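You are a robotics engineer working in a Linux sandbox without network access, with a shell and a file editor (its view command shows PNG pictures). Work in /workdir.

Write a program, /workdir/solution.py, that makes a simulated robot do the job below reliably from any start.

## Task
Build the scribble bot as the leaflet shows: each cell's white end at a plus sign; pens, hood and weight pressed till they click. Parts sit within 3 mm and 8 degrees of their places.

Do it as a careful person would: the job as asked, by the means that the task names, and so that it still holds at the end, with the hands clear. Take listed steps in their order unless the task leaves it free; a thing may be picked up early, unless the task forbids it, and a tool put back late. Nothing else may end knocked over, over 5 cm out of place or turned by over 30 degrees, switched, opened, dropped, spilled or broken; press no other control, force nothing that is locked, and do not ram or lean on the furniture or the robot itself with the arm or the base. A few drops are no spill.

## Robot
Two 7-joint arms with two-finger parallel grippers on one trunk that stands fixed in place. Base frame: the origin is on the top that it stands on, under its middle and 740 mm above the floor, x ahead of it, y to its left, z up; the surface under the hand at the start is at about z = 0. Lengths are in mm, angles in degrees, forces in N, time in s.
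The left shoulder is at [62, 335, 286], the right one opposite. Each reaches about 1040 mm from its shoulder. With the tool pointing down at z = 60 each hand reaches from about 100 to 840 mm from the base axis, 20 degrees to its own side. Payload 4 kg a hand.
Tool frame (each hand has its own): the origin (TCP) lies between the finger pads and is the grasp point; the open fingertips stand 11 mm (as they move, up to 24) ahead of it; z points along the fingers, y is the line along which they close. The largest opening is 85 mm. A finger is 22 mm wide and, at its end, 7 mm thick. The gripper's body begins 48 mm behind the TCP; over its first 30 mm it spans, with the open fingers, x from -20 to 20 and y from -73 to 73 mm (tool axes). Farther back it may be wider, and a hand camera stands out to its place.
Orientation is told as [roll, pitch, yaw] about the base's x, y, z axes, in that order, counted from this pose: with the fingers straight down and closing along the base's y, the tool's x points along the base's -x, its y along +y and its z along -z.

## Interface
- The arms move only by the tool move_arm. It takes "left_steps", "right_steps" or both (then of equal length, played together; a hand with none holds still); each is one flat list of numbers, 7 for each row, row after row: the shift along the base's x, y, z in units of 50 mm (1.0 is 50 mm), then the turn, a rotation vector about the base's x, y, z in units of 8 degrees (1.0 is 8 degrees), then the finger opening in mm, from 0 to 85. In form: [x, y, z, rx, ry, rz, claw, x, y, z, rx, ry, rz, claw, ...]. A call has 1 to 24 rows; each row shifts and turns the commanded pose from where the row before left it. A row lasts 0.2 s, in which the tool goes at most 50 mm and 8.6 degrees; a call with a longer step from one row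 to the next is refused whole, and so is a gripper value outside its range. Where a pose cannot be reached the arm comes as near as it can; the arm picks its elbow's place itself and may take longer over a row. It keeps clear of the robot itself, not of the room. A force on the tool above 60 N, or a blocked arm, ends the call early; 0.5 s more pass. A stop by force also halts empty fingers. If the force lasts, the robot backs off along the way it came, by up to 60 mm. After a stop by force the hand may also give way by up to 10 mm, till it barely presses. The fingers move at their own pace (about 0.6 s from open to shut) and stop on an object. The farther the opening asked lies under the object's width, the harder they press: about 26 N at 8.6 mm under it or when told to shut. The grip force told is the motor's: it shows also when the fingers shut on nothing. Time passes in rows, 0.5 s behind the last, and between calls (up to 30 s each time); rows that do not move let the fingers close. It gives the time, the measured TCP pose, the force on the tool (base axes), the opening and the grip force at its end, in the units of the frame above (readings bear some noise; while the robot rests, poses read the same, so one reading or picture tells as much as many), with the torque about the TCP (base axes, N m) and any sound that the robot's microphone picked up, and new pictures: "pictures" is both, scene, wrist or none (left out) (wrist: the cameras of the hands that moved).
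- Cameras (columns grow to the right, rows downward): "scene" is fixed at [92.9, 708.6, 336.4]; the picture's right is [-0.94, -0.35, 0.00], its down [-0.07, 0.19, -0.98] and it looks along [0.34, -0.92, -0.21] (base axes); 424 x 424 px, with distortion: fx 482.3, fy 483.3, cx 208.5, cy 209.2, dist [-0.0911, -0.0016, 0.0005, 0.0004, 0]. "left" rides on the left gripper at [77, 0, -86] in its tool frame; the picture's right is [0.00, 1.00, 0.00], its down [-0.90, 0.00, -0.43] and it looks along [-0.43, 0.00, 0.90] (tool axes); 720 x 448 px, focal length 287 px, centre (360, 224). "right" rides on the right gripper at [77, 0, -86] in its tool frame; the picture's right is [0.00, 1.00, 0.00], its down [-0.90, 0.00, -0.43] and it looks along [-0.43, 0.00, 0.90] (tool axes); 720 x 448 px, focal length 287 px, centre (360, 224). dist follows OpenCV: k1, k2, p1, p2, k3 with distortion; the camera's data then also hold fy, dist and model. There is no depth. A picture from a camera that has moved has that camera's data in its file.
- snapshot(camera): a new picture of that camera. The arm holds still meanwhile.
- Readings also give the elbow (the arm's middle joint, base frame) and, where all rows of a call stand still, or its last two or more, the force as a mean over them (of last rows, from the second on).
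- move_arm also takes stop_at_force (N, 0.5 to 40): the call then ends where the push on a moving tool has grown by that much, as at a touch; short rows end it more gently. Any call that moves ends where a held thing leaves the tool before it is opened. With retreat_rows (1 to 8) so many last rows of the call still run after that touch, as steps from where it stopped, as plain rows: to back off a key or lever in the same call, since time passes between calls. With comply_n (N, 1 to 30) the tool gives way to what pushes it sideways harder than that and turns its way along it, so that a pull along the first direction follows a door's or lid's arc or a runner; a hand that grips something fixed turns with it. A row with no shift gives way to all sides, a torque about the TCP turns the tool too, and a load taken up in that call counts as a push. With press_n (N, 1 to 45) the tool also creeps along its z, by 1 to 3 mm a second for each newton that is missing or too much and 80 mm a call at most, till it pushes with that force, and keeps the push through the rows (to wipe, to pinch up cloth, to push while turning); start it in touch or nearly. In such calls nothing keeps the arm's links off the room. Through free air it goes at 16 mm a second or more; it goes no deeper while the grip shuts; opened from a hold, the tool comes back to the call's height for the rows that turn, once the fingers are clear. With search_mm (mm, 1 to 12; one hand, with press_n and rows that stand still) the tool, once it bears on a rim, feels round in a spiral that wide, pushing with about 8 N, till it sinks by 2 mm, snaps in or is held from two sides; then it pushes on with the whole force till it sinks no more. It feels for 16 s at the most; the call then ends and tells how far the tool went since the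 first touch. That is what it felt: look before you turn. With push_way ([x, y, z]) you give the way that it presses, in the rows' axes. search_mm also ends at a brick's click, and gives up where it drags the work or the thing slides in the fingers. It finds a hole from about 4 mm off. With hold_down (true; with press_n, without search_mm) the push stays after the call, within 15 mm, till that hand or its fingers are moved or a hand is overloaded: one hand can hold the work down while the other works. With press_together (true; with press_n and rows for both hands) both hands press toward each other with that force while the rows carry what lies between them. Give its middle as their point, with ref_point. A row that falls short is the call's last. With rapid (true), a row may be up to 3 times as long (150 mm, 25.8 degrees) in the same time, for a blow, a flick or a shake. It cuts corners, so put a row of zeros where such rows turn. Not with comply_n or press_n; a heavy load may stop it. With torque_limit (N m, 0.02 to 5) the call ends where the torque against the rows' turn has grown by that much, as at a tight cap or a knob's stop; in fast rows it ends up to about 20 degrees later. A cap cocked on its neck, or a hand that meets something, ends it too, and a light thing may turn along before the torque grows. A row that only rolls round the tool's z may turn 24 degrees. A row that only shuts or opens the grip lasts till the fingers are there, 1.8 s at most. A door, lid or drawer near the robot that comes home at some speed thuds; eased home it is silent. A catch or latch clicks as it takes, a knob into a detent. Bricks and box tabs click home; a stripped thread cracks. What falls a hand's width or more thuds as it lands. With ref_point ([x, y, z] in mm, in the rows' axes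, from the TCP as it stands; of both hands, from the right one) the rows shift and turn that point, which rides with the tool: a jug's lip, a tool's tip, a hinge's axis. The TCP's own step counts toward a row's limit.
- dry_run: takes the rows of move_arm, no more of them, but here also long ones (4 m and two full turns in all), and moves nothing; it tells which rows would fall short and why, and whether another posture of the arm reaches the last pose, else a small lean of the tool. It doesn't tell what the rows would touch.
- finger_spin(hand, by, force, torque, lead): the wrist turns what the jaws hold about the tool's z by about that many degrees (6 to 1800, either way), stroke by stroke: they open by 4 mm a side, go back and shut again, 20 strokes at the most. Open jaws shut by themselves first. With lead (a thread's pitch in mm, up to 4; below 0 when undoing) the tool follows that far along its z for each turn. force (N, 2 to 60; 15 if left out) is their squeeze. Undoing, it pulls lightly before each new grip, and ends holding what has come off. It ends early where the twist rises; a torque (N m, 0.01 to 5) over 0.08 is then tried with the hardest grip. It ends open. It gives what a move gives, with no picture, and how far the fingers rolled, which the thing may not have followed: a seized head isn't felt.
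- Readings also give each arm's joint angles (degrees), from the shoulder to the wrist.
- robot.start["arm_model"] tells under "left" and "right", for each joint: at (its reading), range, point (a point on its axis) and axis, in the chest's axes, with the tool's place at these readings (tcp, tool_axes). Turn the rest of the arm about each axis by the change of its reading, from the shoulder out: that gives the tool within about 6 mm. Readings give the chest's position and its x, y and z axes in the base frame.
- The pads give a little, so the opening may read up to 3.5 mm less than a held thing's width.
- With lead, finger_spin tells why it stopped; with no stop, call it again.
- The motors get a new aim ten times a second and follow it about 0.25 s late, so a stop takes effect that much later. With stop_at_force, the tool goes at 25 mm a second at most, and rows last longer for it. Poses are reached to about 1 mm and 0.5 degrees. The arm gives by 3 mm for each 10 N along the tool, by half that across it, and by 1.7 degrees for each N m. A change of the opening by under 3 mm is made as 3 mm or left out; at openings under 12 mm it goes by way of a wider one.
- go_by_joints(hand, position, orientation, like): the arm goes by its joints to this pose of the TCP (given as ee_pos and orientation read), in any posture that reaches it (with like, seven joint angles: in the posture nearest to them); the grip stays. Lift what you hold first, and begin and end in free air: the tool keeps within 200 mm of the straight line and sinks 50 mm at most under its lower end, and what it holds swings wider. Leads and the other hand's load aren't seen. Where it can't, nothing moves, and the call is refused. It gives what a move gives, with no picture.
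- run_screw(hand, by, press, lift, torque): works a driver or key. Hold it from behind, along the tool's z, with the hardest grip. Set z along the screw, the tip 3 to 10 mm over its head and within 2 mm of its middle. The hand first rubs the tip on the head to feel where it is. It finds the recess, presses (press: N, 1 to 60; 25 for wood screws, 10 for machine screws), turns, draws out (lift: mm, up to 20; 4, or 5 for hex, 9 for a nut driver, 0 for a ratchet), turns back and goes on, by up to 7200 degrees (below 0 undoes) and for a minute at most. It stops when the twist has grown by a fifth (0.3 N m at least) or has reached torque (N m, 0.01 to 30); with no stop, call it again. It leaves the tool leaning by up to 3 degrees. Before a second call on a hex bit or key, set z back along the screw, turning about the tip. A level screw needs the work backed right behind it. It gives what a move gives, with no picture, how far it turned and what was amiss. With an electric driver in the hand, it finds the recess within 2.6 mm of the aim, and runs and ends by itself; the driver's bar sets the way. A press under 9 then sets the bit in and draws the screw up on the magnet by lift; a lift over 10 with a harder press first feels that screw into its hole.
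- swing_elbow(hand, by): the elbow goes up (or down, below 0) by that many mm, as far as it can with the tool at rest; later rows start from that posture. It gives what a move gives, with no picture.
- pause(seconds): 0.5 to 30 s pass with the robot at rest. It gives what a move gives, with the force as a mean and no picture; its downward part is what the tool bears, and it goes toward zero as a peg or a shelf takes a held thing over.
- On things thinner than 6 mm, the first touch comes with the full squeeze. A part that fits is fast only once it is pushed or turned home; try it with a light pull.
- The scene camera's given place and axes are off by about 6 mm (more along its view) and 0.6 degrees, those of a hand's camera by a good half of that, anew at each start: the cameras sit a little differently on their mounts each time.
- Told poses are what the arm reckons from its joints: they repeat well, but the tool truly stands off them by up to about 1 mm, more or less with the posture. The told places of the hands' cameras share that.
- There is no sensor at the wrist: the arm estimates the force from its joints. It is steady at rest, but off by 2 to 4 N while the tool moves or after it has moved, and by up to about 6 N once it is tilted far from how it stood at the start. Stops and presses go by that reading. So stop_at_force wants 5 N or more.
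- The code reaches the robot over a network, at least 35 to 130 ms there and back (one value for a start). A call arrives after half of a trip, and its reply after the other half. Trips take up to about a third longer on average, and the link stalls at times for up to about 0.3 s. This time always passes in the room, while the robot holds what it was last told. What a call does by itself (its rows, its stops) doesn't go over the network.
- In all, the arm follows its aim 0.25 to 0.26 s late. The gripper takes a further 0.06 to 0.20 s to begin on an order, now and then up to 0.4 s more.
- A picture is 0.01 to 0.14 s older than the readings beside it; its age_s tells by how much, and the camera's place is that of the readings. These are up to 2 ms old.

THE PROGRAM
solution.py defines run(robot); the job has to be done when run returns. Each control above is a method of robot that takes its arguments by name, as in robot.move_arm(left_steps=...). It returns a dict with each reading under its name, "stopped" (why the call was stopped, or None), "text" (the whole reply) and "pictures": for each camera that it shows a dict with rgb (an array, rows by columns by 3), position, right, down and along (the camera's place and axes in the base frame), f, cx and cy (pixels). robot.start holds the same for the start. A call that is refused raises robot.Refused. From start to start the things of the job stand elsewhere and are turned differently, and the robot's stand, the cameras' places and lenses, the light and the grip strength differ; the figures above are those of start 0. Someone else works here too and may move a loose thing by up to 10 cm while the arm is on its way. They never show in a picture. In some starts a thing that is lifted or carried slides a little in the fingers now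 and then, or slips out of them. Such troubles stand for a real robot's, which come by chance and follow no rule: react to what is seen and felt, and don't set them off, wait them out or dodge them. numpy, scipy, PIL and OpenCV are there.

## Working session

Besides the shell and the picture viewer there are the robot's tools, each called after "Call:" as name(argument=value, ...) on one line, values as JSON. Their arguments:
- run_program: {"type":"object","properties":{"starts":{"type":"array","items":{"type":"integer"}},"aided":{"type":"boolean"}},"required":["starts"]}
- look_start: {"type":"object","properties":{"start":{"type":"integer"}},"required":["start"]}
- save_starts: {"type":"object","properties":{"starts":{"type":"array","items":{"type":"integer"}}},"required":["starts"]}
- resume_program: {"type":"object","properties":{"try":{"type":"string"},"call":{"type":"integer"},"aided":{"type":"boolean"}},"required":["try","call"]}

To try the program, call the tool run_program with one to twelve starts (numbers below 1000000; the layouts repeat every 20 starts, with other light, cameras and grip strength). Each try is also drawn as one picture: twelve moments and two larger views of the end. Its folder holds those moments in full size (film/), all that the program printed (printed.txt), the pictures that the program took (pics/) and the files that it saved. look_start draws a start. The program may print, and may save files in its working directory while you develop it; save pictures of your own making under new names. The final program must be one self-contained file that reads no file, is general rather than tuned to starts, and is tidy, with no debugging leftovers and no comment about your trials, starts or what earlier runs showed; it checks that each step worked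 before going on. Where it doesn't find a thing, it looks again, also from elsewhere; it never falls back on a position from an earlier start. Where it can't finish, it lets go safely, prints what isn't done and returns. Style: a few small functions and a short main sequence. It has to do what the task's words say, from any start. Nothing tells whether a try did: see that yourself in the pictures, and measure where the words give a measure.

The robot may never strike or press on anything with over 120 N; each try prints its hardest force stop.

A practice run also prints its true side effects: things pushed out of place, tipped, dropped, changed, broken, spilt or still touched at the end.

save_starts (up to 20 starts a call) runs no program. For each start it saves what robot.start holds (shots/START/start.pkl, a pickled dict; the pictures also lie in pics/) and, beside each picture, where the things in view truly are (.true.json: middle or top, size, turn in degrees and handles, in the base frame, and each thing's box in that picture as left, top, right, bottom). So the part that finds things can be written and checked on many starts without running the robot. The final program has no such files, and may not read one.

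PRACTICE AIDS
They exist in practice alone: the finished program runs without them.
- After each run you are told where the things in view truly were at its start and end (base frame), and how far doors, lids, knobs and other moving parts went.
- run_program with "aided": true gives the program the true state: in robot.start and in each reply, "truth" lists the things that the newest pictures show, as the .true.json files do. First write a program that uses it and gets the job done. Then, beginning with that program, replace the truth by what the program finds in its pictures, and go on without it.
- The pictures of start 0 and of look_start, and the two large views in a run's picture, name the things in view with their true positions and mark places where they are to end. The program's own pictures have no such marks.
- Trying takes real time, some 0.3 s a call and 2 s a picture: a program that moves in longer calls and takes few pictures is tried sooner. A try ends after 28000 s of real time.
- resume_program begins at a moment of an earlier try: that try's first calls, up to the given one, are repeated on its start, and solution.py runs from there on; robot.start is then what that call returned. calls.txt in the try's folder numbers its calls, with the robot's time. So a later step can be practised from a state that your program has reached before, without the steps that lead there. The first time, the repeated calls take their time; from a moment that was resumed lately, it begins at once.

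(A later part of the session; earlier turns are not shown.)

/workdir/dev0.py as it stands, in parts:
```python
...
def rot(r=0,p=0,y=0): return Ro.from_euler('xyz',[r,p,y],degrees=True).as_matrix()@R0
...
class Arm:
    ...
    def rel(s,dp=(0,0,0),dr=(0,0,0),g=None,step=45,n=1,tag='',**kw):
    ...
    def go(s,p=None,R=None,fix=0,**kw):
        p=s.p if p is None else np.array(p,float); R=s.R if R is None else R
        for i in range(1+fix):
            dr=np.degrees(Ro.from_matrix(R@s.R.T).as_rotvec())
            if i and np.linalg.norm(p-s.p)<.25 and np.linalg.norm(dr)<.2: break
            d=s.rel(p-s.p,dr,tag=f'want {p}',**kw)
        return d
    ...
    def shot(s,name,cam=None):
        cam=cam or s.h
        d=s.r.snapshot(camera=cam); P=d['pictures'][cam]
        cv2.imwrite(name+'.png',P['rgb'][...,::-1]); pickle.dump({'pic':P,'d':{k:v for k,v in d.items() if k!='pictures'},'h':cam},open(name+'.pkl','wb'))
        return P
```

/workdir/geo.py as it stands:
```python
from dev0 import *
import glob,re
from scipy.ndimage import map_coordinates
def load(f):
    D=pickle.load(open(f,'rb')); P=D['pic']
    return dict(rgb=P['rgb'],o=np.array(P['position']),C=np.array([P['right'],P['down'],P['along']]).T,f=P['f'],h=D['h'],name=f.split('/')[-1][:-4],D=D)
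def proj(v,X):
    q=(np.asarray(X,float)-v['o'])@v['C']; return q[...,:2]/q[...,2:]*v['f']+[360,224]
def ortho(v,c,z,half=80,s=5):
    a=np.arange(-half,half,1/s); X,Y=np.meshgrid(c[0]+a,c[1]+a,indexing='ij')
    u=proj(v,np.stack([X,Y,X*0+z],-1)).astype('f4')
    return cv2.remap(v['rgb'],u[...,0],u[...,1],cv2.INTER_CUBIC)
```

View /workdir/v/a.png

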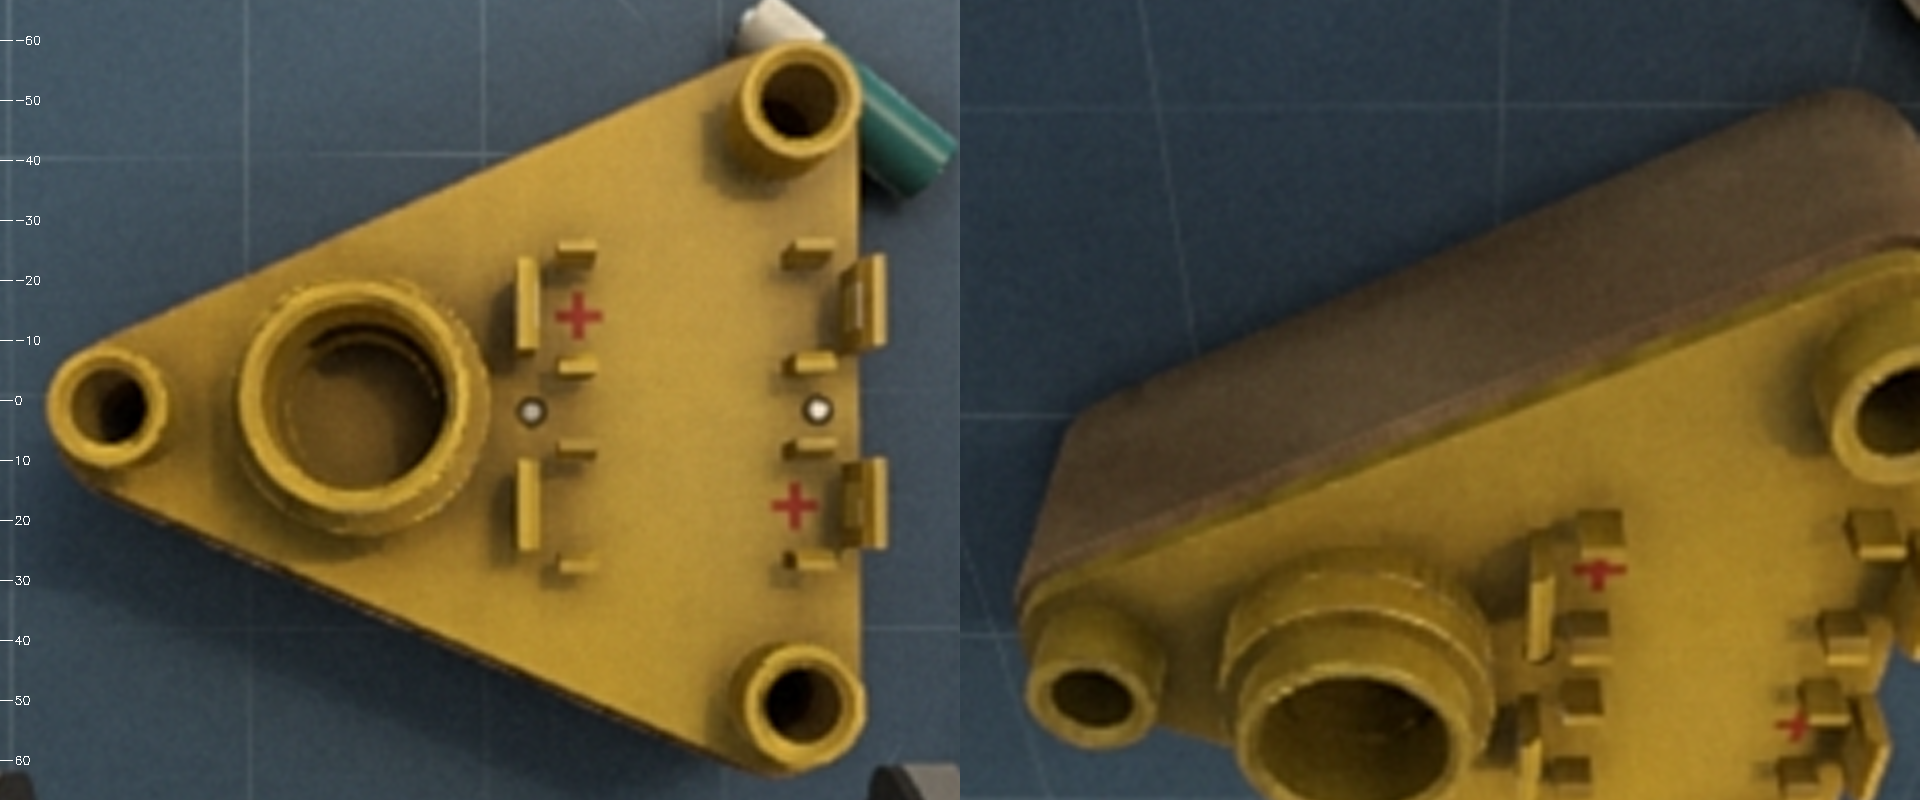

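```bash
cd /workdir; cat >> geo.py <<'E'
from scipy.optimize import least_squares
def ring(c,r,z,n=36):
    a=np.arange(n)*2*np.pi/n
    return np.c_[c[0]+r*np.cos(a),c[1]+r*np.sin(a),z+0*a],np.c_[-np.sin(a),np.cos(a),0*a]
def seg(a,b,n):
    a,b=np.array(a,float),np.array(b,float); t=(np.arange(n)+.5)[:,None]/n
    return a+(b-a)*t,np.tile((b-a)/np.linalg.norm(b-a),(n,1))
def feat(v):
    if 'lab' not in v: v['lab']=cv2.GaussianBlur(np.sqrt(v['rgb'].astype('f4')),(0,0),.7)
    return v['lab']
def edges(v,X,T,reach):
    u=proj(v,X); t=proj(v,X+.1*T)-u; t/=np.linalg.norm(t,axis=1,keepdims=True)+1e-9; n=t[:,::-1]*[1,-1]
    s=np.arange(-reach-.5,reach+.51,.25); g=(u[:,None]+s[:,None]*n[:,None]).astype('f4')
    pr=sum(cv2.remap(feat(v),*(g+k*t[:,None].astype('f4')).transpose(2,0,1).copy(),cv2.INTER_CUBIC) for k in(-1,0,1))/3
    d=np.linalg.norm(pr[:,4:]-pr[:,:-4],axis=2); s=s[2:-2]
    pk=np.zeros_like(d); pk[:,1:-1]=d[:,1:-1]*((d[:,1:-1]>=d[:,2:])&(d[:,1:-1]>=d[:,:-2]))
    k=np.argmax(pk*np.exp(-.5*(s/(reach*.7))**2),1); i=np.arange(len(k)); kk=np.clip(k,1,len(s)-2)
    a,b,c=d[i,kk-1],d[i,kk],d[i,kk+1]; off=s[kk]+.25*np.clip(.5*(a-c)/(a-2*b+c-1e-9),-1,1)
    ok=(pk[i,k]>.25)&(u[:,0]>3)&(u[:,0]<716)&(u[:,1]>3)&(u[:,1]<444)
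    return u+off[:,None]*n,n,ok*np.minimum(1,pk[i,k]/.8)
def draw(v,X,sc=4,pad=15,extra=None):
    u=proj(v,X); x0,y0=np.maximum(u.min(0)-pad,0).astype(int); x1,y1=(u.max(0)+pad).astype(int)
    im=cv2.resize(v['rgb'][y0:y1,x0:x1,::-1],None,fx=sc,fy=sc,interpolation=cv2.INTER_CUBIC)
    for p in (u-[x0,y0]+.5)*sc-.5: cv2.circle(im,(int(round(p[0])),int(round(p[1]))),1,(255,0,255),-1)
    return im
def tile(ims,cols,out):
    h=max(i.shape[0] for i in ims); w=max(i.shape[1] for i in ims)
    ims=[np.pad(i,((0,h-i.shape[0]),(0,w-i.shape[1]),(0,0))) for i in ims]
    while len(ims)%cols: ims.append(ims[0]*0)
    cv2.imwrite(out,np.vstack([np.hstack(ims[i:i+cols]) for i in range(0,len(ims),cols)]))
E
cat > t2.py <<'E'
from geo import *
import sys
V=[load(f) for f in sorted(glob.glob('runs/004_start0/[LR]?.pkl'))]
# points: plus signs by redness centroid
def plus(v,X):
    u=proj(v,X); x,y=u.round().astype(int); r=int(9*v['f']/np.linalg.norm(X-v['o']))
    if y-r<0 or y+r>447: return None
    c=v['rgb'][y-r:y+r+1,x-r:x+r+1].astype(float); red=1-c[...,1]/(c[...,0]+1); red=np.clip(red-np.median(red)-.08,0,None)
    m=red>.5*red.max(); 
    if red.max()<.15: return None
    m=cv2.dilate(m.astype('u1'),np.ones((3,3))); w=red*m; Y,Xx=np.mgrid[-r:r+1,-r:r+1]
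    return np.array([x+(w*Xx).sum()/w.sum(),y+(w*Y).sum()/w.sum()])
G=dict(x0=330,y0=-50,zp=61,px=16,py1=16,py2=52,gy=-62,sx=48,sy=48,zs=72,ro=9.5,ri=7,cy=-20,zc=84,co=17.5,ci=14.5)
K=list(G)
def model(g):
    o=np.array([g['x0'],g['y0']]); P=[]
    for c in [(0,g['gy']),(g['sx'],g['sy']),(-g['sx'],g['sy'])]:
        P+= [ring(o+c,g['ro'],g['zs'],24),ring(o+c,g['ri'],g['zs'],24)]
    P+=[ring(o+(0,g['cy']),g['co'],g['zc']),ring(o+(0,g['cy']),g['ci'],g['zc'])]
    return np.vstack([p[0] for p in P]),np.vstack([p[1] for p in P]),np.array([[o[0]-g['px'],o[1]+g['py1'],g['zp']],[o[0]+g['px'],o[1]+g['py2'],g['zp']]])
def cam(v,x,i):
    m=x[len(K)+7*(v['h']=='right'):][:7]; w=dict(v); w['o']=v['o']+v['C']@m[:3]+x[len(K)+14+3*i:][:3]; w['C']=v['C']@Ro.from_rotvec(np.radians(m[3:6])).as_matrix(); w['f']=v['f']*(1+m[6]/100); return w
x=np.r_[list(G.values()),np.zeros(14+3*len(V))].astype(float); x0=x.copy()
for v in V: feat(v)
pts=[[plus(v,p) for p in model(G)[2]] for v in V]
for it,reach in enumerate([0,4,3,2,2,1.5,1.5]):
    g=dict(zip(K,x)); X,T,Q=model(g)
    E=[edges(cam(v,x,i),X,T,max(reach,1)) for i,v in enumerate(V)]
    def res(x,split=False):
        X,T,Q=model(dict(zip(K,x))); r=[];rp=[]
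        for i,v in enumerate(V):
            w=cam(v,x,i); e,n,wt=E[i]
            r.append(((proj(w,X)-e)*n).sum(1)*wt*(reach>0))
            if v['name'][1] not in '37':
              for q,p in zip(Q,pts[i]):
                if p is not None: rp.append(3*(proj(w,q)-p))
        if split: return r,rp
        return np.concatenate(r+rp+[(x-x0)[:len(K)]*.02,x[len(K):len(K)+14]*np.tile([.1,.1,.1,1,1,1,.3],2),x[len(K)+14:]*3])
    x=least_squares(res,x,loss='soft_l1',f_scale=.5,max_nfev=8).x
    r,rp=res(x,True); print(reach,np.sqrt(np.mean(np.concatenate(r)**2)),np.sqrt(np.mean(np.array(rp)**2))/3)
print({k:round(float(a),2) for k,a in zip(K,x)}); print(x[len(K):len(K)+14].reshape(2,7)); print(x[len(K)+14:].reshape(-1,3).T)
X,T,Q=model(dict(zip(K,x)))
tile([draw(cam(V[i],x,i),np.vstack([X,Q]),3) for i in (1,3,4,11,14,16)],3,'v/a.png')
pickle.dump(x[len(K):len(K)+14].reshape(2,7),open('cal0.pkl','wb'))
E
time python3 t2.py
```

```text
0 0.0 0.9945321367779728
4 1.5460954972583307 0.6297851346060317
3 1.2316188904047098 0.33280959426873485
2 0.8172567930969291 0.15837042400020293
2 0.6354732292594683 0.08925716098455598
1.5 0.47531892981271623 0.06831339511704927
1.5 0.4390291799570815 0.0676937342507487
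{'x0': 330.22, 'y0': -50.4, 'zp': 63.39, 'px': 16.06, 'py1': 15.0, 'py2': 51.33, 'gy': -61.11, 'sx': 48.17, 'sy': 49.31, 'zs': 73.89, 'ro': 9.4, 'ri': 5.94, 'cy': -20.93, 'zc': 84.21, 'co': 17.34, 'ci': 13.95}
[[-1.23 -1.52 -3.22  0.   -0.13  0.31  0.04]
 [-1.33  2.48  0.63 -0.1   0.27 -0.43  0.21]]
[[ 0.04 -0.02  0.14  0.04 -0.44 -0.25 -0.17 -0.56  0.04  0.57  0.55  0.77
   0.37 -0.32 -0.15  0.23 -0.06 -0.1 ]
 [-0.33 -0.36 -0.71 -0.41 -0.31 -0.7  -0.98 -0.1  -0.74  0.13  0.26  0.24
   0.62  0.47  0.93  1.35  0.88  0.33]
 [-0.1  -0.08 -0.03 -0.04  0.09  0.21 -0.11  0.08  0.    0.   -0.04  0.
   0.13 -0.08 -0.04  0.04  0.06 -0.03]]
real	0m3.542s
user	0m6.105s
sys	0m0.235s
```

View /workdir/v/a.png

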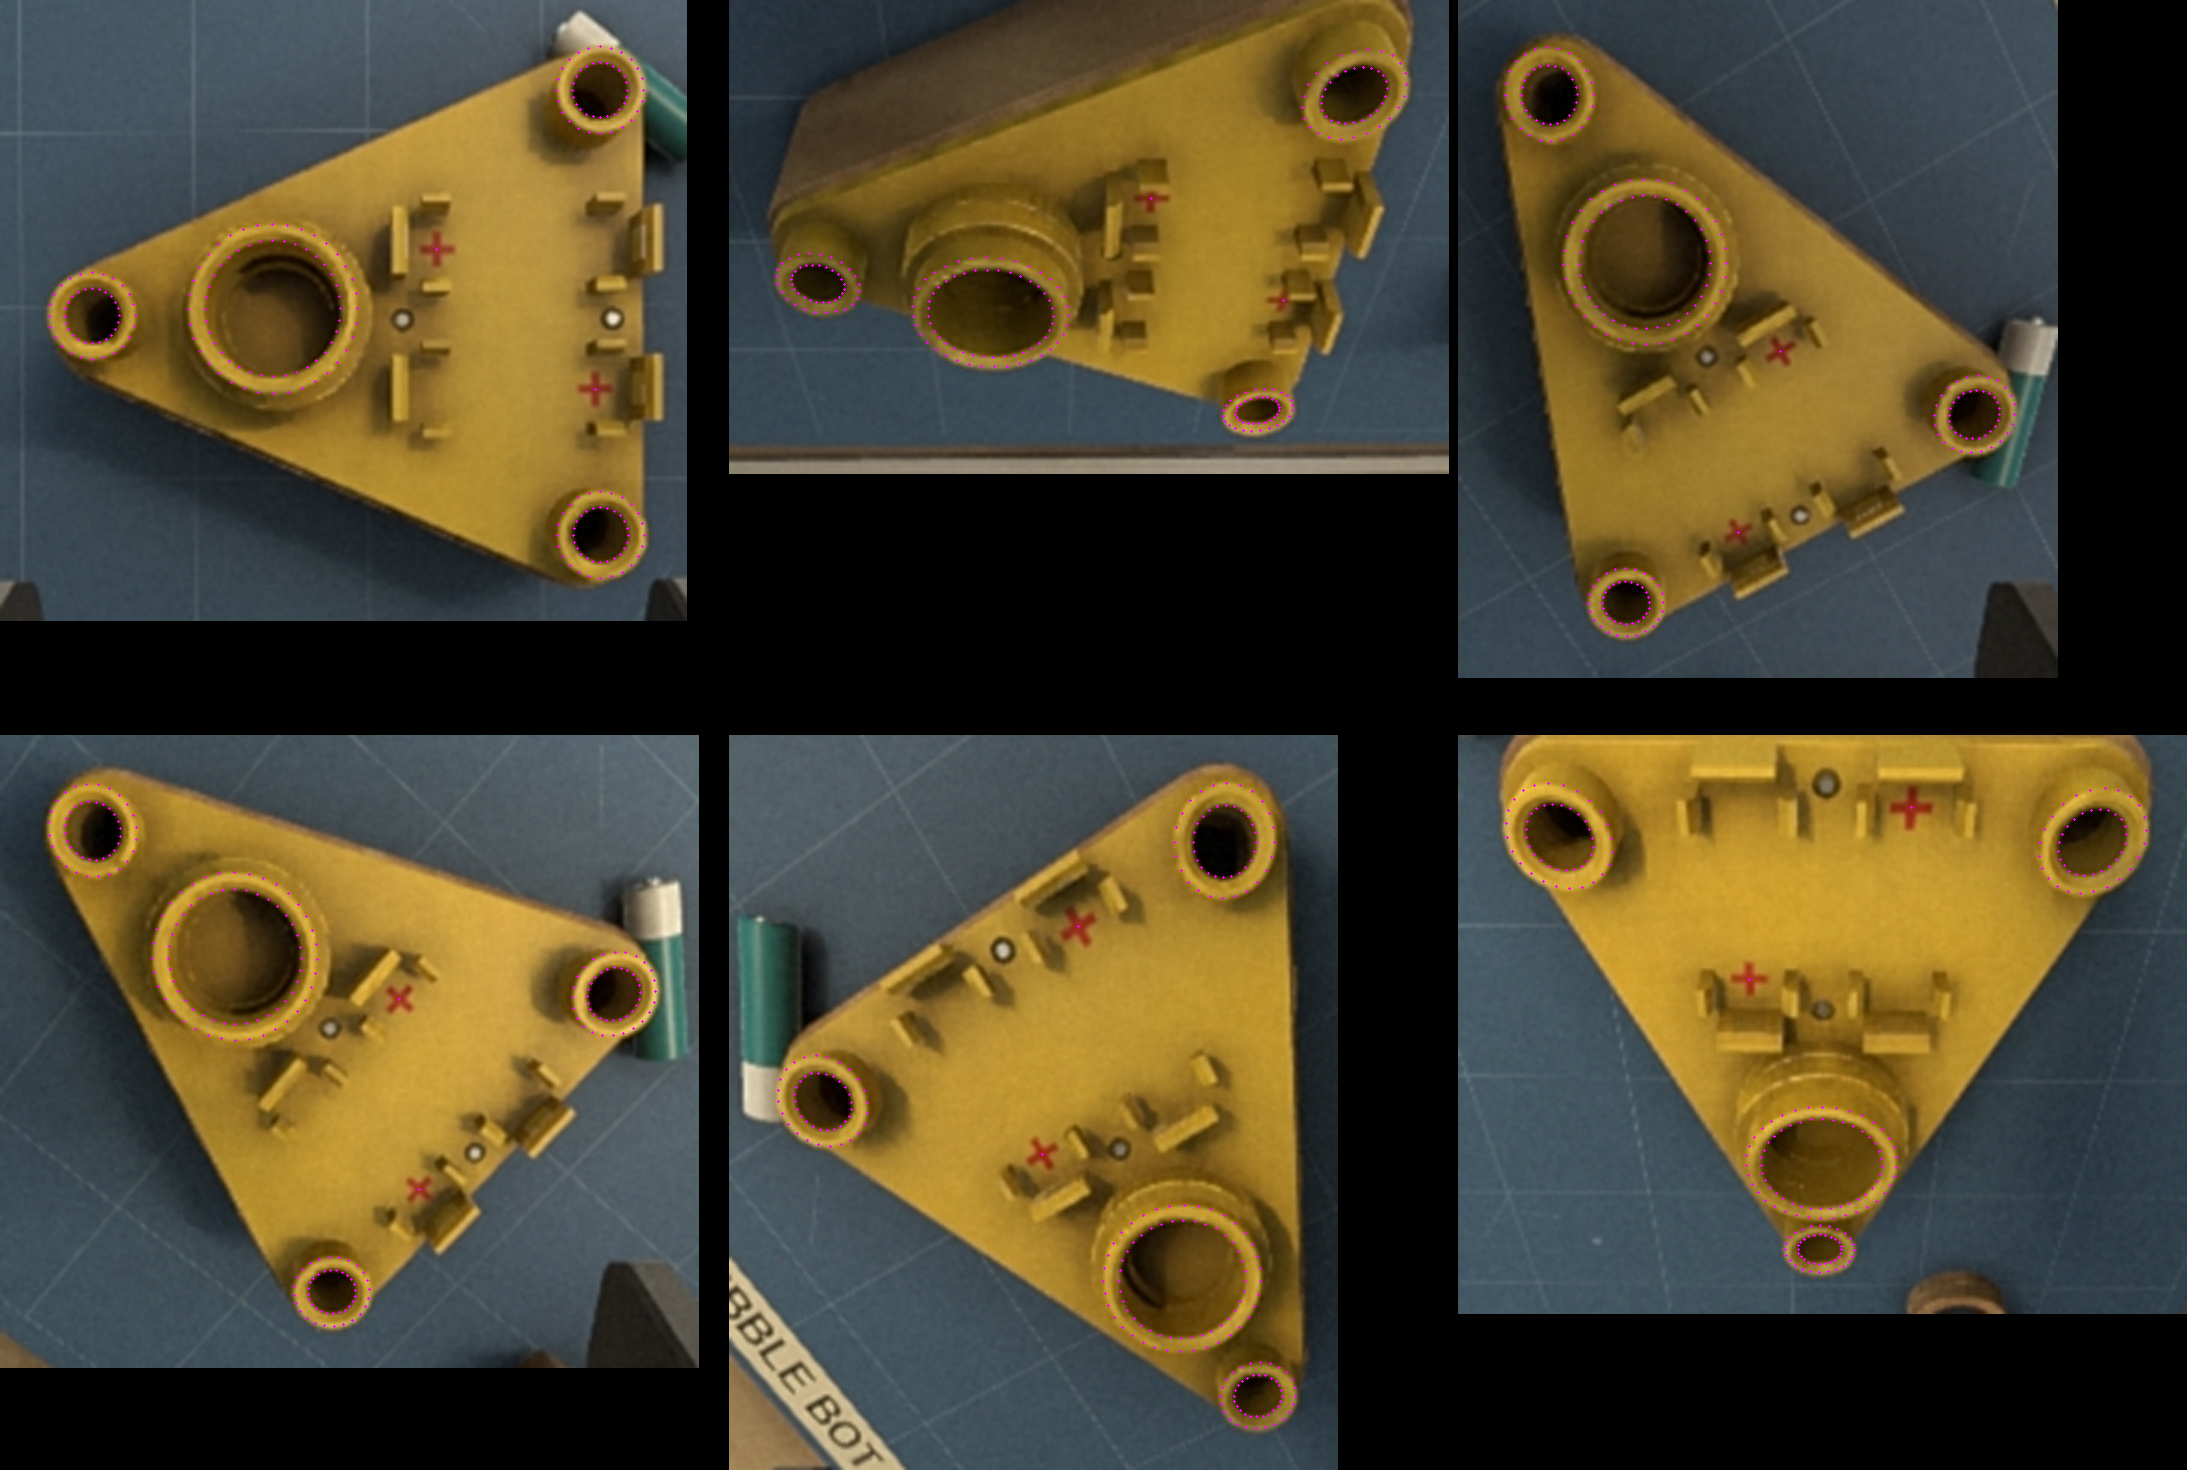

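```bash
cd /workdir; cat >> geo.py <<'E'
def readings(run):
    rd=[]
    for l in open(run+'/printed.txt'):
        m=re.search(r' at \[(.*?)\] \[(.*?)\]',l)
        if m: rd.append((l[0],np.array(m[1].split(),float),np.array(m[2].split(','),float)))
    return rd
def eebased(v,rd):
    c=[(np.linalg.norm(v['o']-p-rot(*o)@[77,0,-87]),i) for i,(a,p,o) in enumerate(rd) if a==v['h'][0]]
    i=max(i for e,i in c if e<5); _,p,o=rd[i]; v['p']=p; v['R']=rot(*o); v['o']=p+v['R']@[77,0,-87]; return v
E
sed -e "s/^# points.*/rd=readings('runs\/004_start0'); V=[eebased(v,rd) for v in V]/" -e 's/\[0,4,3,2,2,1.5,1.5\]/[0,3,2,2,1.5,1.5,1.5,1.5]/' -e "s/zp=61,px=16,py1=16,py2=52,gy=-62,sx=48,sy=48,zs=72,ro=9.5,ri=7,cy=-20,zc=84,co=17.5,ci=14.5/zp=63.3,px=16,py1=14.2,py2=50.5,gy=-62,sx=48,sy=48.5,zs=74,ro=9.4,ri=6,cy=-22,zc=84,co=17.3,ci=14/" t2.py > t3.py; python3 t3.py; sed -i 's/len(K)+14:\]\*3/len(K)+14:]*1/' t3.py; python3 t3.py | tail -9
```

```text
0 0.0 1.014170692249165
3 1.0151944680948346 0.1243135357205548
2 0.42677247926848294 0.06299206844859712
2 0.42222847010333214 0.06313102950071899
1.5 0.3948926787926893 0.06103947372529672
1.5 0.3953125334316552 0.06212519316921391
1.5 0.3947742582038622 0.060879710468156885
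1.5 0.39633563686376816 0.06160596758389738
{'x0': 329.99, 'y0': -49.96, 'zp': 62.44, 'px': 16.02, 'py1': 14.08, 'py2': 50.3, 'gy': -61.75, 'sx': 48.04, 'sy': 48.36, 'zs': 73.25, 'ro': 9.55, 'ri': 5.91, 'cy': -21.75, 'zc': 83.18, 'co': 17.29, 'ci': 13.92}
[[-0.71 -1.36 -1.87  0.1  -0.19  0.31  0.15]
 [-1.74  2.    1.02 -0.17  0.22 -0.44  0.63]]
[[ 0.   -0.15 -0.07  0.03 -0.14 -0.07 -0.31 -0.13 -0.1   0.04  0.19  0.18
   0.2  -0.11  0.07  0.07  0.26  0.06]
 [-0.21  0.06 -0.14 -0.17 -0.03  0.04 -0.18 -0.05 -0.23  0.02 -0.06  0.1
   0.07  0.08  0.25  0.32  0.19  0.01]
 [-0.03 -0.04  0.01 -0.08 -0.02  0.18 -0.06  0.19  0.01 -0.18 -0.01  0.02
  -0.04 -0.08  0.15  0.1   0.02 -0.03]]
{'x0': 329.98, 'y0': -49.95, 'zp': 62.52, 'px': 16.01, 'py1': 14.08, 'py2': 50.3, 'gy': -61.74, 'sx': 48.03, 'sy': 48.36, 'zs': 73.33, 'ro': 9.54, 'ri': 5.91, 'cy': -21.74, 'zc': 83.26, 'co': 17.29, 'ci': 13.92}
[[-0.74 -1.24 -2.16  0.12 -0.19  0.31  0.24]
 [-1.78  2.03  1.09 -0.16  0.23 -0.44  0.57]]
[[ 0.01 -0.22 -0.08  0.1  -0.16 -0.08 -0.31 -0.16 -0.11  0.06  0.16  0.16
   0.27 -0.11  0.08  0.07  0.27  0.05]
 [-0.2   0.08 -0.13 -0.17 -0.04  0.04 -0.17 -0.26 -0.25  0.04 -0.04  0.11
   0.11  0.1   0.27  0.33  0.21  0.  ]
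 [-0.1  -0.12 -0.06 -0.13 -0.06  0.22 -0.12  0.4   0.1  -0.22  0.01  0.03
  -0.06 -0.11  0.23  0.16  0.1  -0.17]]
```

```bash
cd /workdir
cat > t4.py <<'E'
from geo import *
cal=pickle.load(open('cal0.pkl','rb'))
def L(run,n):
    v=eebased(load(f'{run}/{n}.pkl'),readings(run)); m=cal[int(v['h']=='right')]
    v['o']=v['o']+v['C']@m[:3]; v['C']=v['C']@Ro.from_rotvec(np.radians(m[3:6])).as_matrix(); v['f']*=1+m[6]/100; return v
def side(v,c,z0,z1,half=25,s=7):
    # picture on the upright plane through c that faces the camera
    d=np.r_[c,0]-v['o']; d[2]=0; d/=np.linalg.norm(d); e=np.array([d[1],-d[0],0])
    A,Z=np.meshgrid(np.arange(-half,half,1/s),np.arange(z1,z0,-1/s))
    u=proj(v,np.r_[c,0]+A[...,None]*e+Z[...,None]*[0,0,1]).astype('f4')
    im=cv2.remap(v['rgb'],u[...,0],u[...,1],cv2.INTER_CUBIC)[...,::-1]; im=(255*(im/255)**.7).astype('u1')
    for z in range(int(z0/5+1)*5,int(z1),5):
        y=int((z1-z)*s); cv2.line(im,(0,y),(8,y),(255,255,255)); cv2.putText(im,str(z),(10,y+4),0,.35,(255,255,255))
    for a in range(-20,21,5): cv2.line(im,(int((a+half)*s),0),(int((a+half)*s),8+8*(a==0)),(255,255,255))
    return im
if __name__=='__main__':
    r='runs/004_start0'
    tile([side(L(r,'pens2'),(385,160),45,115),side(L(r,'pens0'),(385,215),45,115),side(L(r,'motor2'),(405,-245),5,75),side(L(r,'L3'),(330,-72),35,105),side(L(r,'weight2'),(255,-282),-5,45)],5,'v/a.png')
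    ims=[ortho(L(r,n),c,z,25,7)[...,::-1] for n,c,z in [('weight0',(255,-282),24),('motor0',(405,-245),52),('hood0',(380,-348),45),('cell0',(300,177),19),('pens1',(385,160),102)]]
    tile([cv2.imread('v/a.png'),np.hstack(ims)],1,'v/a.png')
E
python3 t4.py
```

```text
(no output)
```

View /workdir/v/a.png

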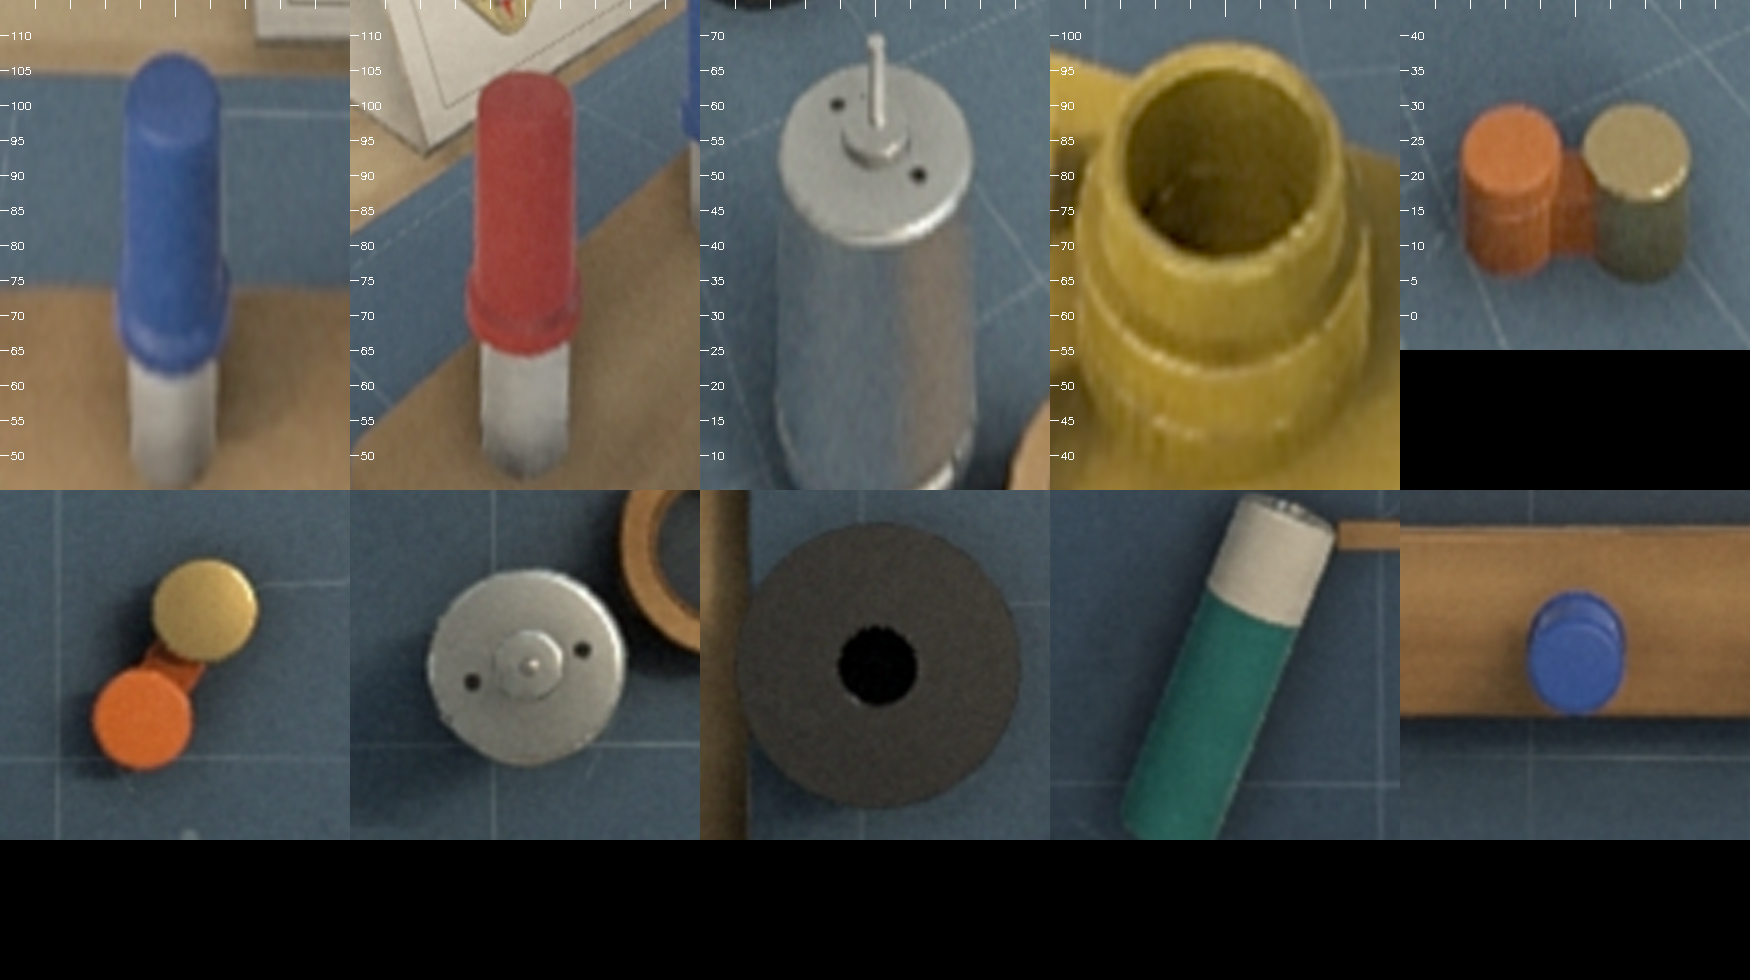

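```bash
cd /workdir
cat dev0.py > solution.py; cat >> solution.py <<'E'
def truth(A,name,near=None):
    d=A.r.snapshot(camera=A.h); T=[t for t in d['truth'] if name in t['name']]
    if near is not None: T.sort(key=lambda t:np.linalg.norm(np.array(t['centre'][:2])-near[:2]))
    print('TRUTH',T[0] if T else None); return T[0] if T else None
def pick(A,p,yaw,w,opening):
    A.go([p[0],p[1],170],rot(0,0,yaw),g=opening)
    A.go([p[0],p[1],p[2]+20],rot(0,0,yaw)); A.go(p,rot(0,0,yaw),stop_at_force=10)
    A.rel(g=0); at=A.p.copy()
    A.rel([0,0,200-p[2]]); return at-p
def down(A,dz,f):
    A.rel([0,0,-dz],step=5,stop_at_force=f)
def run(robot):
    L=Arm(robot,'left'); Rr=Arm(robot,'right'); B=np.array([330,-50,0.])
    Rr.go([400,-450,330])
    L.go([330,150,200]); t=truth(L,'cell',[300,177])
    pick(L,np.array([*t['centre'][:2],38]),t['yaw']-180,14,30)
    L.go(B+[16,32.2,125],rot(0,0,t['yaw']-180+90-t['yaw'])); L.shot('cell_a')
    down(L,40,8); L.shot('cell_b'); L.rel(n=3,press_n=12); L.rel(g=19); L.rel([0,0,70]); L.rel(g=85); L.shot('cell_c'); truth(L,'cell',B)
    L.go([250,40,200],rot(0,0,51)); t=truth(L,'cell',[261,22])
    # second cell: lies by the stand
    pick(L,np.array([*t['centre'][:2],38]),t['yaw']+180,14,22)
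    L.go(B+[-16,32.2,125],rot(0,0,90)); L.shot('cell_d')
    down(L,40,8); L.rel(g=19); L.rel([0,0,70]); L.rel(g=85); L.shot('cell_e'); truth(L,'cell',B+[-16,32,0])
    L.go([400,250,300],rot(0,0,0))
    Rr.go([400,-245,200],rot(0,0,-90)); t=truth(Rr,'motor')
    pick(Rr,np.array([*t['centre'][:2],12+24+24]),-90,28,50)
    Rr.go(B+[0,-22,140],rot(0,0,-90)); Rr.shot('motor_a')
    down(Rr,40,8); Rr.shot('motor_b'); Rr.rel(n=5,press_n=12); Rr.rel(g=45); Rr.rel([0,0,70]); Rr.shot('motor_c'); truth(Rr,'shaker')
    Rr.go([380,-330,200],rot(0,0,-90)); t=truth(Rr,'hood')
    pick(Rr,np.array([*t['centre'][:2],12+10+22.6]),-90,41,65)
    Rr.go(B+[0,-22,162],rot(0,0,-90)); Rr.shot('hood_a')
    down(Rr,65,6); Rr.shot('hood_b')
    for f in (8,12,16,20,25): Rr.rel(n=4,press_n=f,tag=f'press {f}')
    Rr.rel(g=60); Rr.rel([0,0,70]); Rr.shot('hood_c'); truth(Rr,'hood')
    Rr.go([400,-350,300],rot(0,0,-90))
    for c,s in [('green',(0,-62)),('blue',(48,48.5)),('red',(-48,48.5))]:
        L.go([385,160,220],rot(0,0,90)); t=truth(L,c+' felt')
        pick(L,np.array([*t['centre'][:2],80+24.4]),90,14,35)
        L.go(B+[*s,200],rot(0,0,90)); L.go(B+[*s,172],rot(0,0,90)); L.shot(c+'_a')
        down(L,72,6); L.shot(c+'_b')
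        for f in (8,12,16,20,25): L.rel(n=4,press_n=f,tag=f'press {f}')
        L.rel(g=30); L.rel([0,0,90]); truth(L,c+' felt')
    L.go([400,250,300],rot(0,0,0))
    Rr.go([275,-262,200],rot(0,0,-30)); t=truth(Rr,'weight')
    pick(Rr,np.array([*t['centre'][:2],13+24.4]),t['yaw']-180,14,35)
    Rr.shot('weight_0')
    Rr.go(B+[0,-22-9,200],rot(0,0,-270)); Rr.go(B+[0,-22-9,152],rot(0,0,-270)); Rr.shot('weight_a')
    down(Rr,22,6); Rr.shot('weight_b')
    for f in (8,12,16,20): Rr.rel(n=4,press_n=f,tag=f'press {f}')
    Rr.rel(g=30); Rr.rel([0,0,70]); Rr.rel(g=85); Rr.shot('weight_c'); truth(Rr,'weight')
E
```

```text
(no output)
```

Call:
run_program(starts=[0], aided=true)

```text
start 0: the program ran to its end; ended at 187 s after 154 calls; force stops 1, the hardest at 60 N; side effects: none; picture: runs/005_start0/film.png
truly, at the start (base frame, mm): round cell middle [300.0, 177.0, 19.0], turned 159.0 degrees; round cell middle [261.0, 22.0, 19.0], turned -129.0 degrees; shaker motor middle [405.0, -245.0, 41.0], turned -164.0 degrees; red felt pen middle [385.0, 215.0, 57.0], turned -90.0 degrees; blue felt pen middle [385.0, 160.0, 57.0], turned -90.0 degrees; green felt pen middle [385.0, 105.0, 57.0], turned -90.0 degrees; motor hood middle [380.0, -348.0, 29.0], turned 31.0 degrees; wobble weight middle [255.0, -282.0, 18.0], turned 150.0 degrees; bot deck middle [330.0, -57.0, 71.0], turned -90.0 degrees; bot leaflet middle [595.0, -71.0, 133.0], turned -90.0 degrees; blue club t-shirt middle [620.0, -462.0, 37.0], its own corners (two of the hem, then the upper outer ends) [[633.0, -529.0, 2.0], [602.0, -485.0, 2.0], [611.0, -352.0, 1.0], [684.0, -476.0, 5.0]], the middle of its top edge [627.0, -425.0, 56.0], 17% lying open; blue project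 board middle [330.0, -50.0, 31.0], turned -90.0 degrees
truly, at the end (base frame, mm): round cell middle [346.0, -17.0, 69.0], turned 89.0 degrees; round cell middle [261.0, 22.0, 19.0], turned -129.0 degrees; shaker motor middle [329.0, -71.0, 91.0], turned -165.0 degrees; red felt pen middle [282.0, -1.0, 59.0], turned -90.0 degrees; blue felt pen middle [378.0, -2.0, 59.0], turned -92.0 degrees; green felt pen middle [395.0, -140.0, 20.0], turned -176.0 degrees; motor hood middle [329.0, -71.0, 93.0], turned 30.0 degrees; wobble weight middle [255.0, -282.0, 18.0], turned 150.0 degrees; bot deck middle [330.0, -57.0, 71.0], turned -91.0 degrees; blue project board middle [330.0, -50.0, 31.0], turned -90.0 degrees; bot leaflet middle [595.0, -71.0, 133.0], turned -90.0 degrees; green club t-shirt middle [619.0, 360.0, 35.0], its own corners (two of the hem, then the upper outer ends) [[538.0, 365.0, 2.0], [614.0, 383.0, 1.0], [635.0, 262.0, 1.0], [558.0, 433.0, 3.0]], the middle of its top edge [710.0, 308.0, 2.0], 17% lying open
est at 60 N']
r t=167.5 want [ 255.  -282.    37.4] at [ 255.7 -282.4   98.2] [-0.1, 0.2, -29.8] F [-0.1  0.9  2.2] w 35.2 gf 0.0  ['right hand out of reach, approached as far as the arm can: row 1 (row 1: joint 4 at its end (1 is at the shoulder); short by 29.0 mm and 0.0 degrees)', 'stops so far: 1, the hardest at 60 N']
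r t=168.7 rel [0. 0. 0.] at [ 255.7 -282.5   98.2] [-0.1, 0.1, -29.8] F [-0.1  0.9  2.2] w 0.0 gf 20.5  ['stops so far: 1, the hardest at 60 N']
r t=170.2 rel [  0.    0.  162.6] at [ 255.2 -282.9  260.6] [0.2, -0.1, -30.3] F [ 0.4  2.9 -0.4] w 0.0 gf 20.4  ['stops so far: 1, the hardest at 60 N']
r t=174.1 want [330. -81. 200.] at [331.2 -80.4 200.5] [-0.1, -0.1, 90.4] F [0.  1.2 0.3] w 0.0 gf 20.4  ['stops so far: 1, the hardest at 60 N']
r t=175.1 want [330. -81. 152.] at [329.2 -81.  150.7] [-0.2, 0.1, 89.8] F [-1.4  1.8  0.7] w 0.0 gf 19.9  ['stops so far: 1, the hardest at 60 N']
r t=176.6 rel [  0.   0. -22.] at [329.4 -80.9 144.1] [-0.2, 0.1, 89.8] F [-0.9  1.7  1.2] w 0.0 gf 20.2 stopped in row 4 (right hand): the force on the tool changed by as much as was asked; the commanded pose now lies on the row's line, as far along as the tool got ['stops so far: 1, the hardest at 60 N', "stopped in row 4 (right hand): the force on the tool changed by as much as was asked; the commanded pose now lies on the row's line, as far along as the tool got"]
r t=178.1 press 8 at [329.5 -80.9 143.8] [-0.3, 0.0, 89.8] F [-1.8  0.6  7.8] w 0.0 gf 16.8  ['stops so far: 1, the hardest at 60 N']
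r t=179.5 press 12 at [329.5 -80.9 143.7] [-0.3, -0.2, 89.9] F [-2.7  0.8 12.1] w 0.0 gf 16.1  ['stops so far: 1, the hardest at 60 N']
r t=180.9 press 16 at [329.6 -80.9 143.6] [-0.3, -0.2, 89.9] F [-3.1  0.2 14.8] w 0.0 gf 15.6  ['stops so far: 1, the hardest at 60 N']
r t=182.3 press 20 at [329.6 -80.8 143.6] [-0.4, -0.2, 89.9] F [-2.9 -2.1 19.9] w 0.0 gf 16.6  ['stops so far: 1, the hardest at 60 N']
r t=183.9 rel [0. 0. 0.] at [329.8 -80.9 143.9] [-0.4, -0.2, 89.9] F [-0.6  2.3  0.7] w 30.0 gf 0.1  ['stops so far: 1, the hardest at 60 N']
r t=185.1 rel [ 0.  0. 70.] at [329.9 -81.5 205.5] [-0.2, 0.2, 89.9] F [0.3 2.7 1.9] w 30.0 gf 0.0  ['stops so far: 1, the hardest at 60 N']
r t=186.5 rel [0. 0. 0.] at [329.9 -81.4 205.3] [-0.2, 0.2, 89.9] F [0.2 2.7 1.9] w 85.2 gf 0.0  ['stops so far: 1, the hardest at 60 N']
TRUTH {'name': 'wobble weight', 'centre': [255.0, -282.0, 18.0], 'size': [32.0, 15.0, 12.0], 'yaw': 150.0, 'tilt': 0, 'foot_top_z': [12.0, 24.0]}
```

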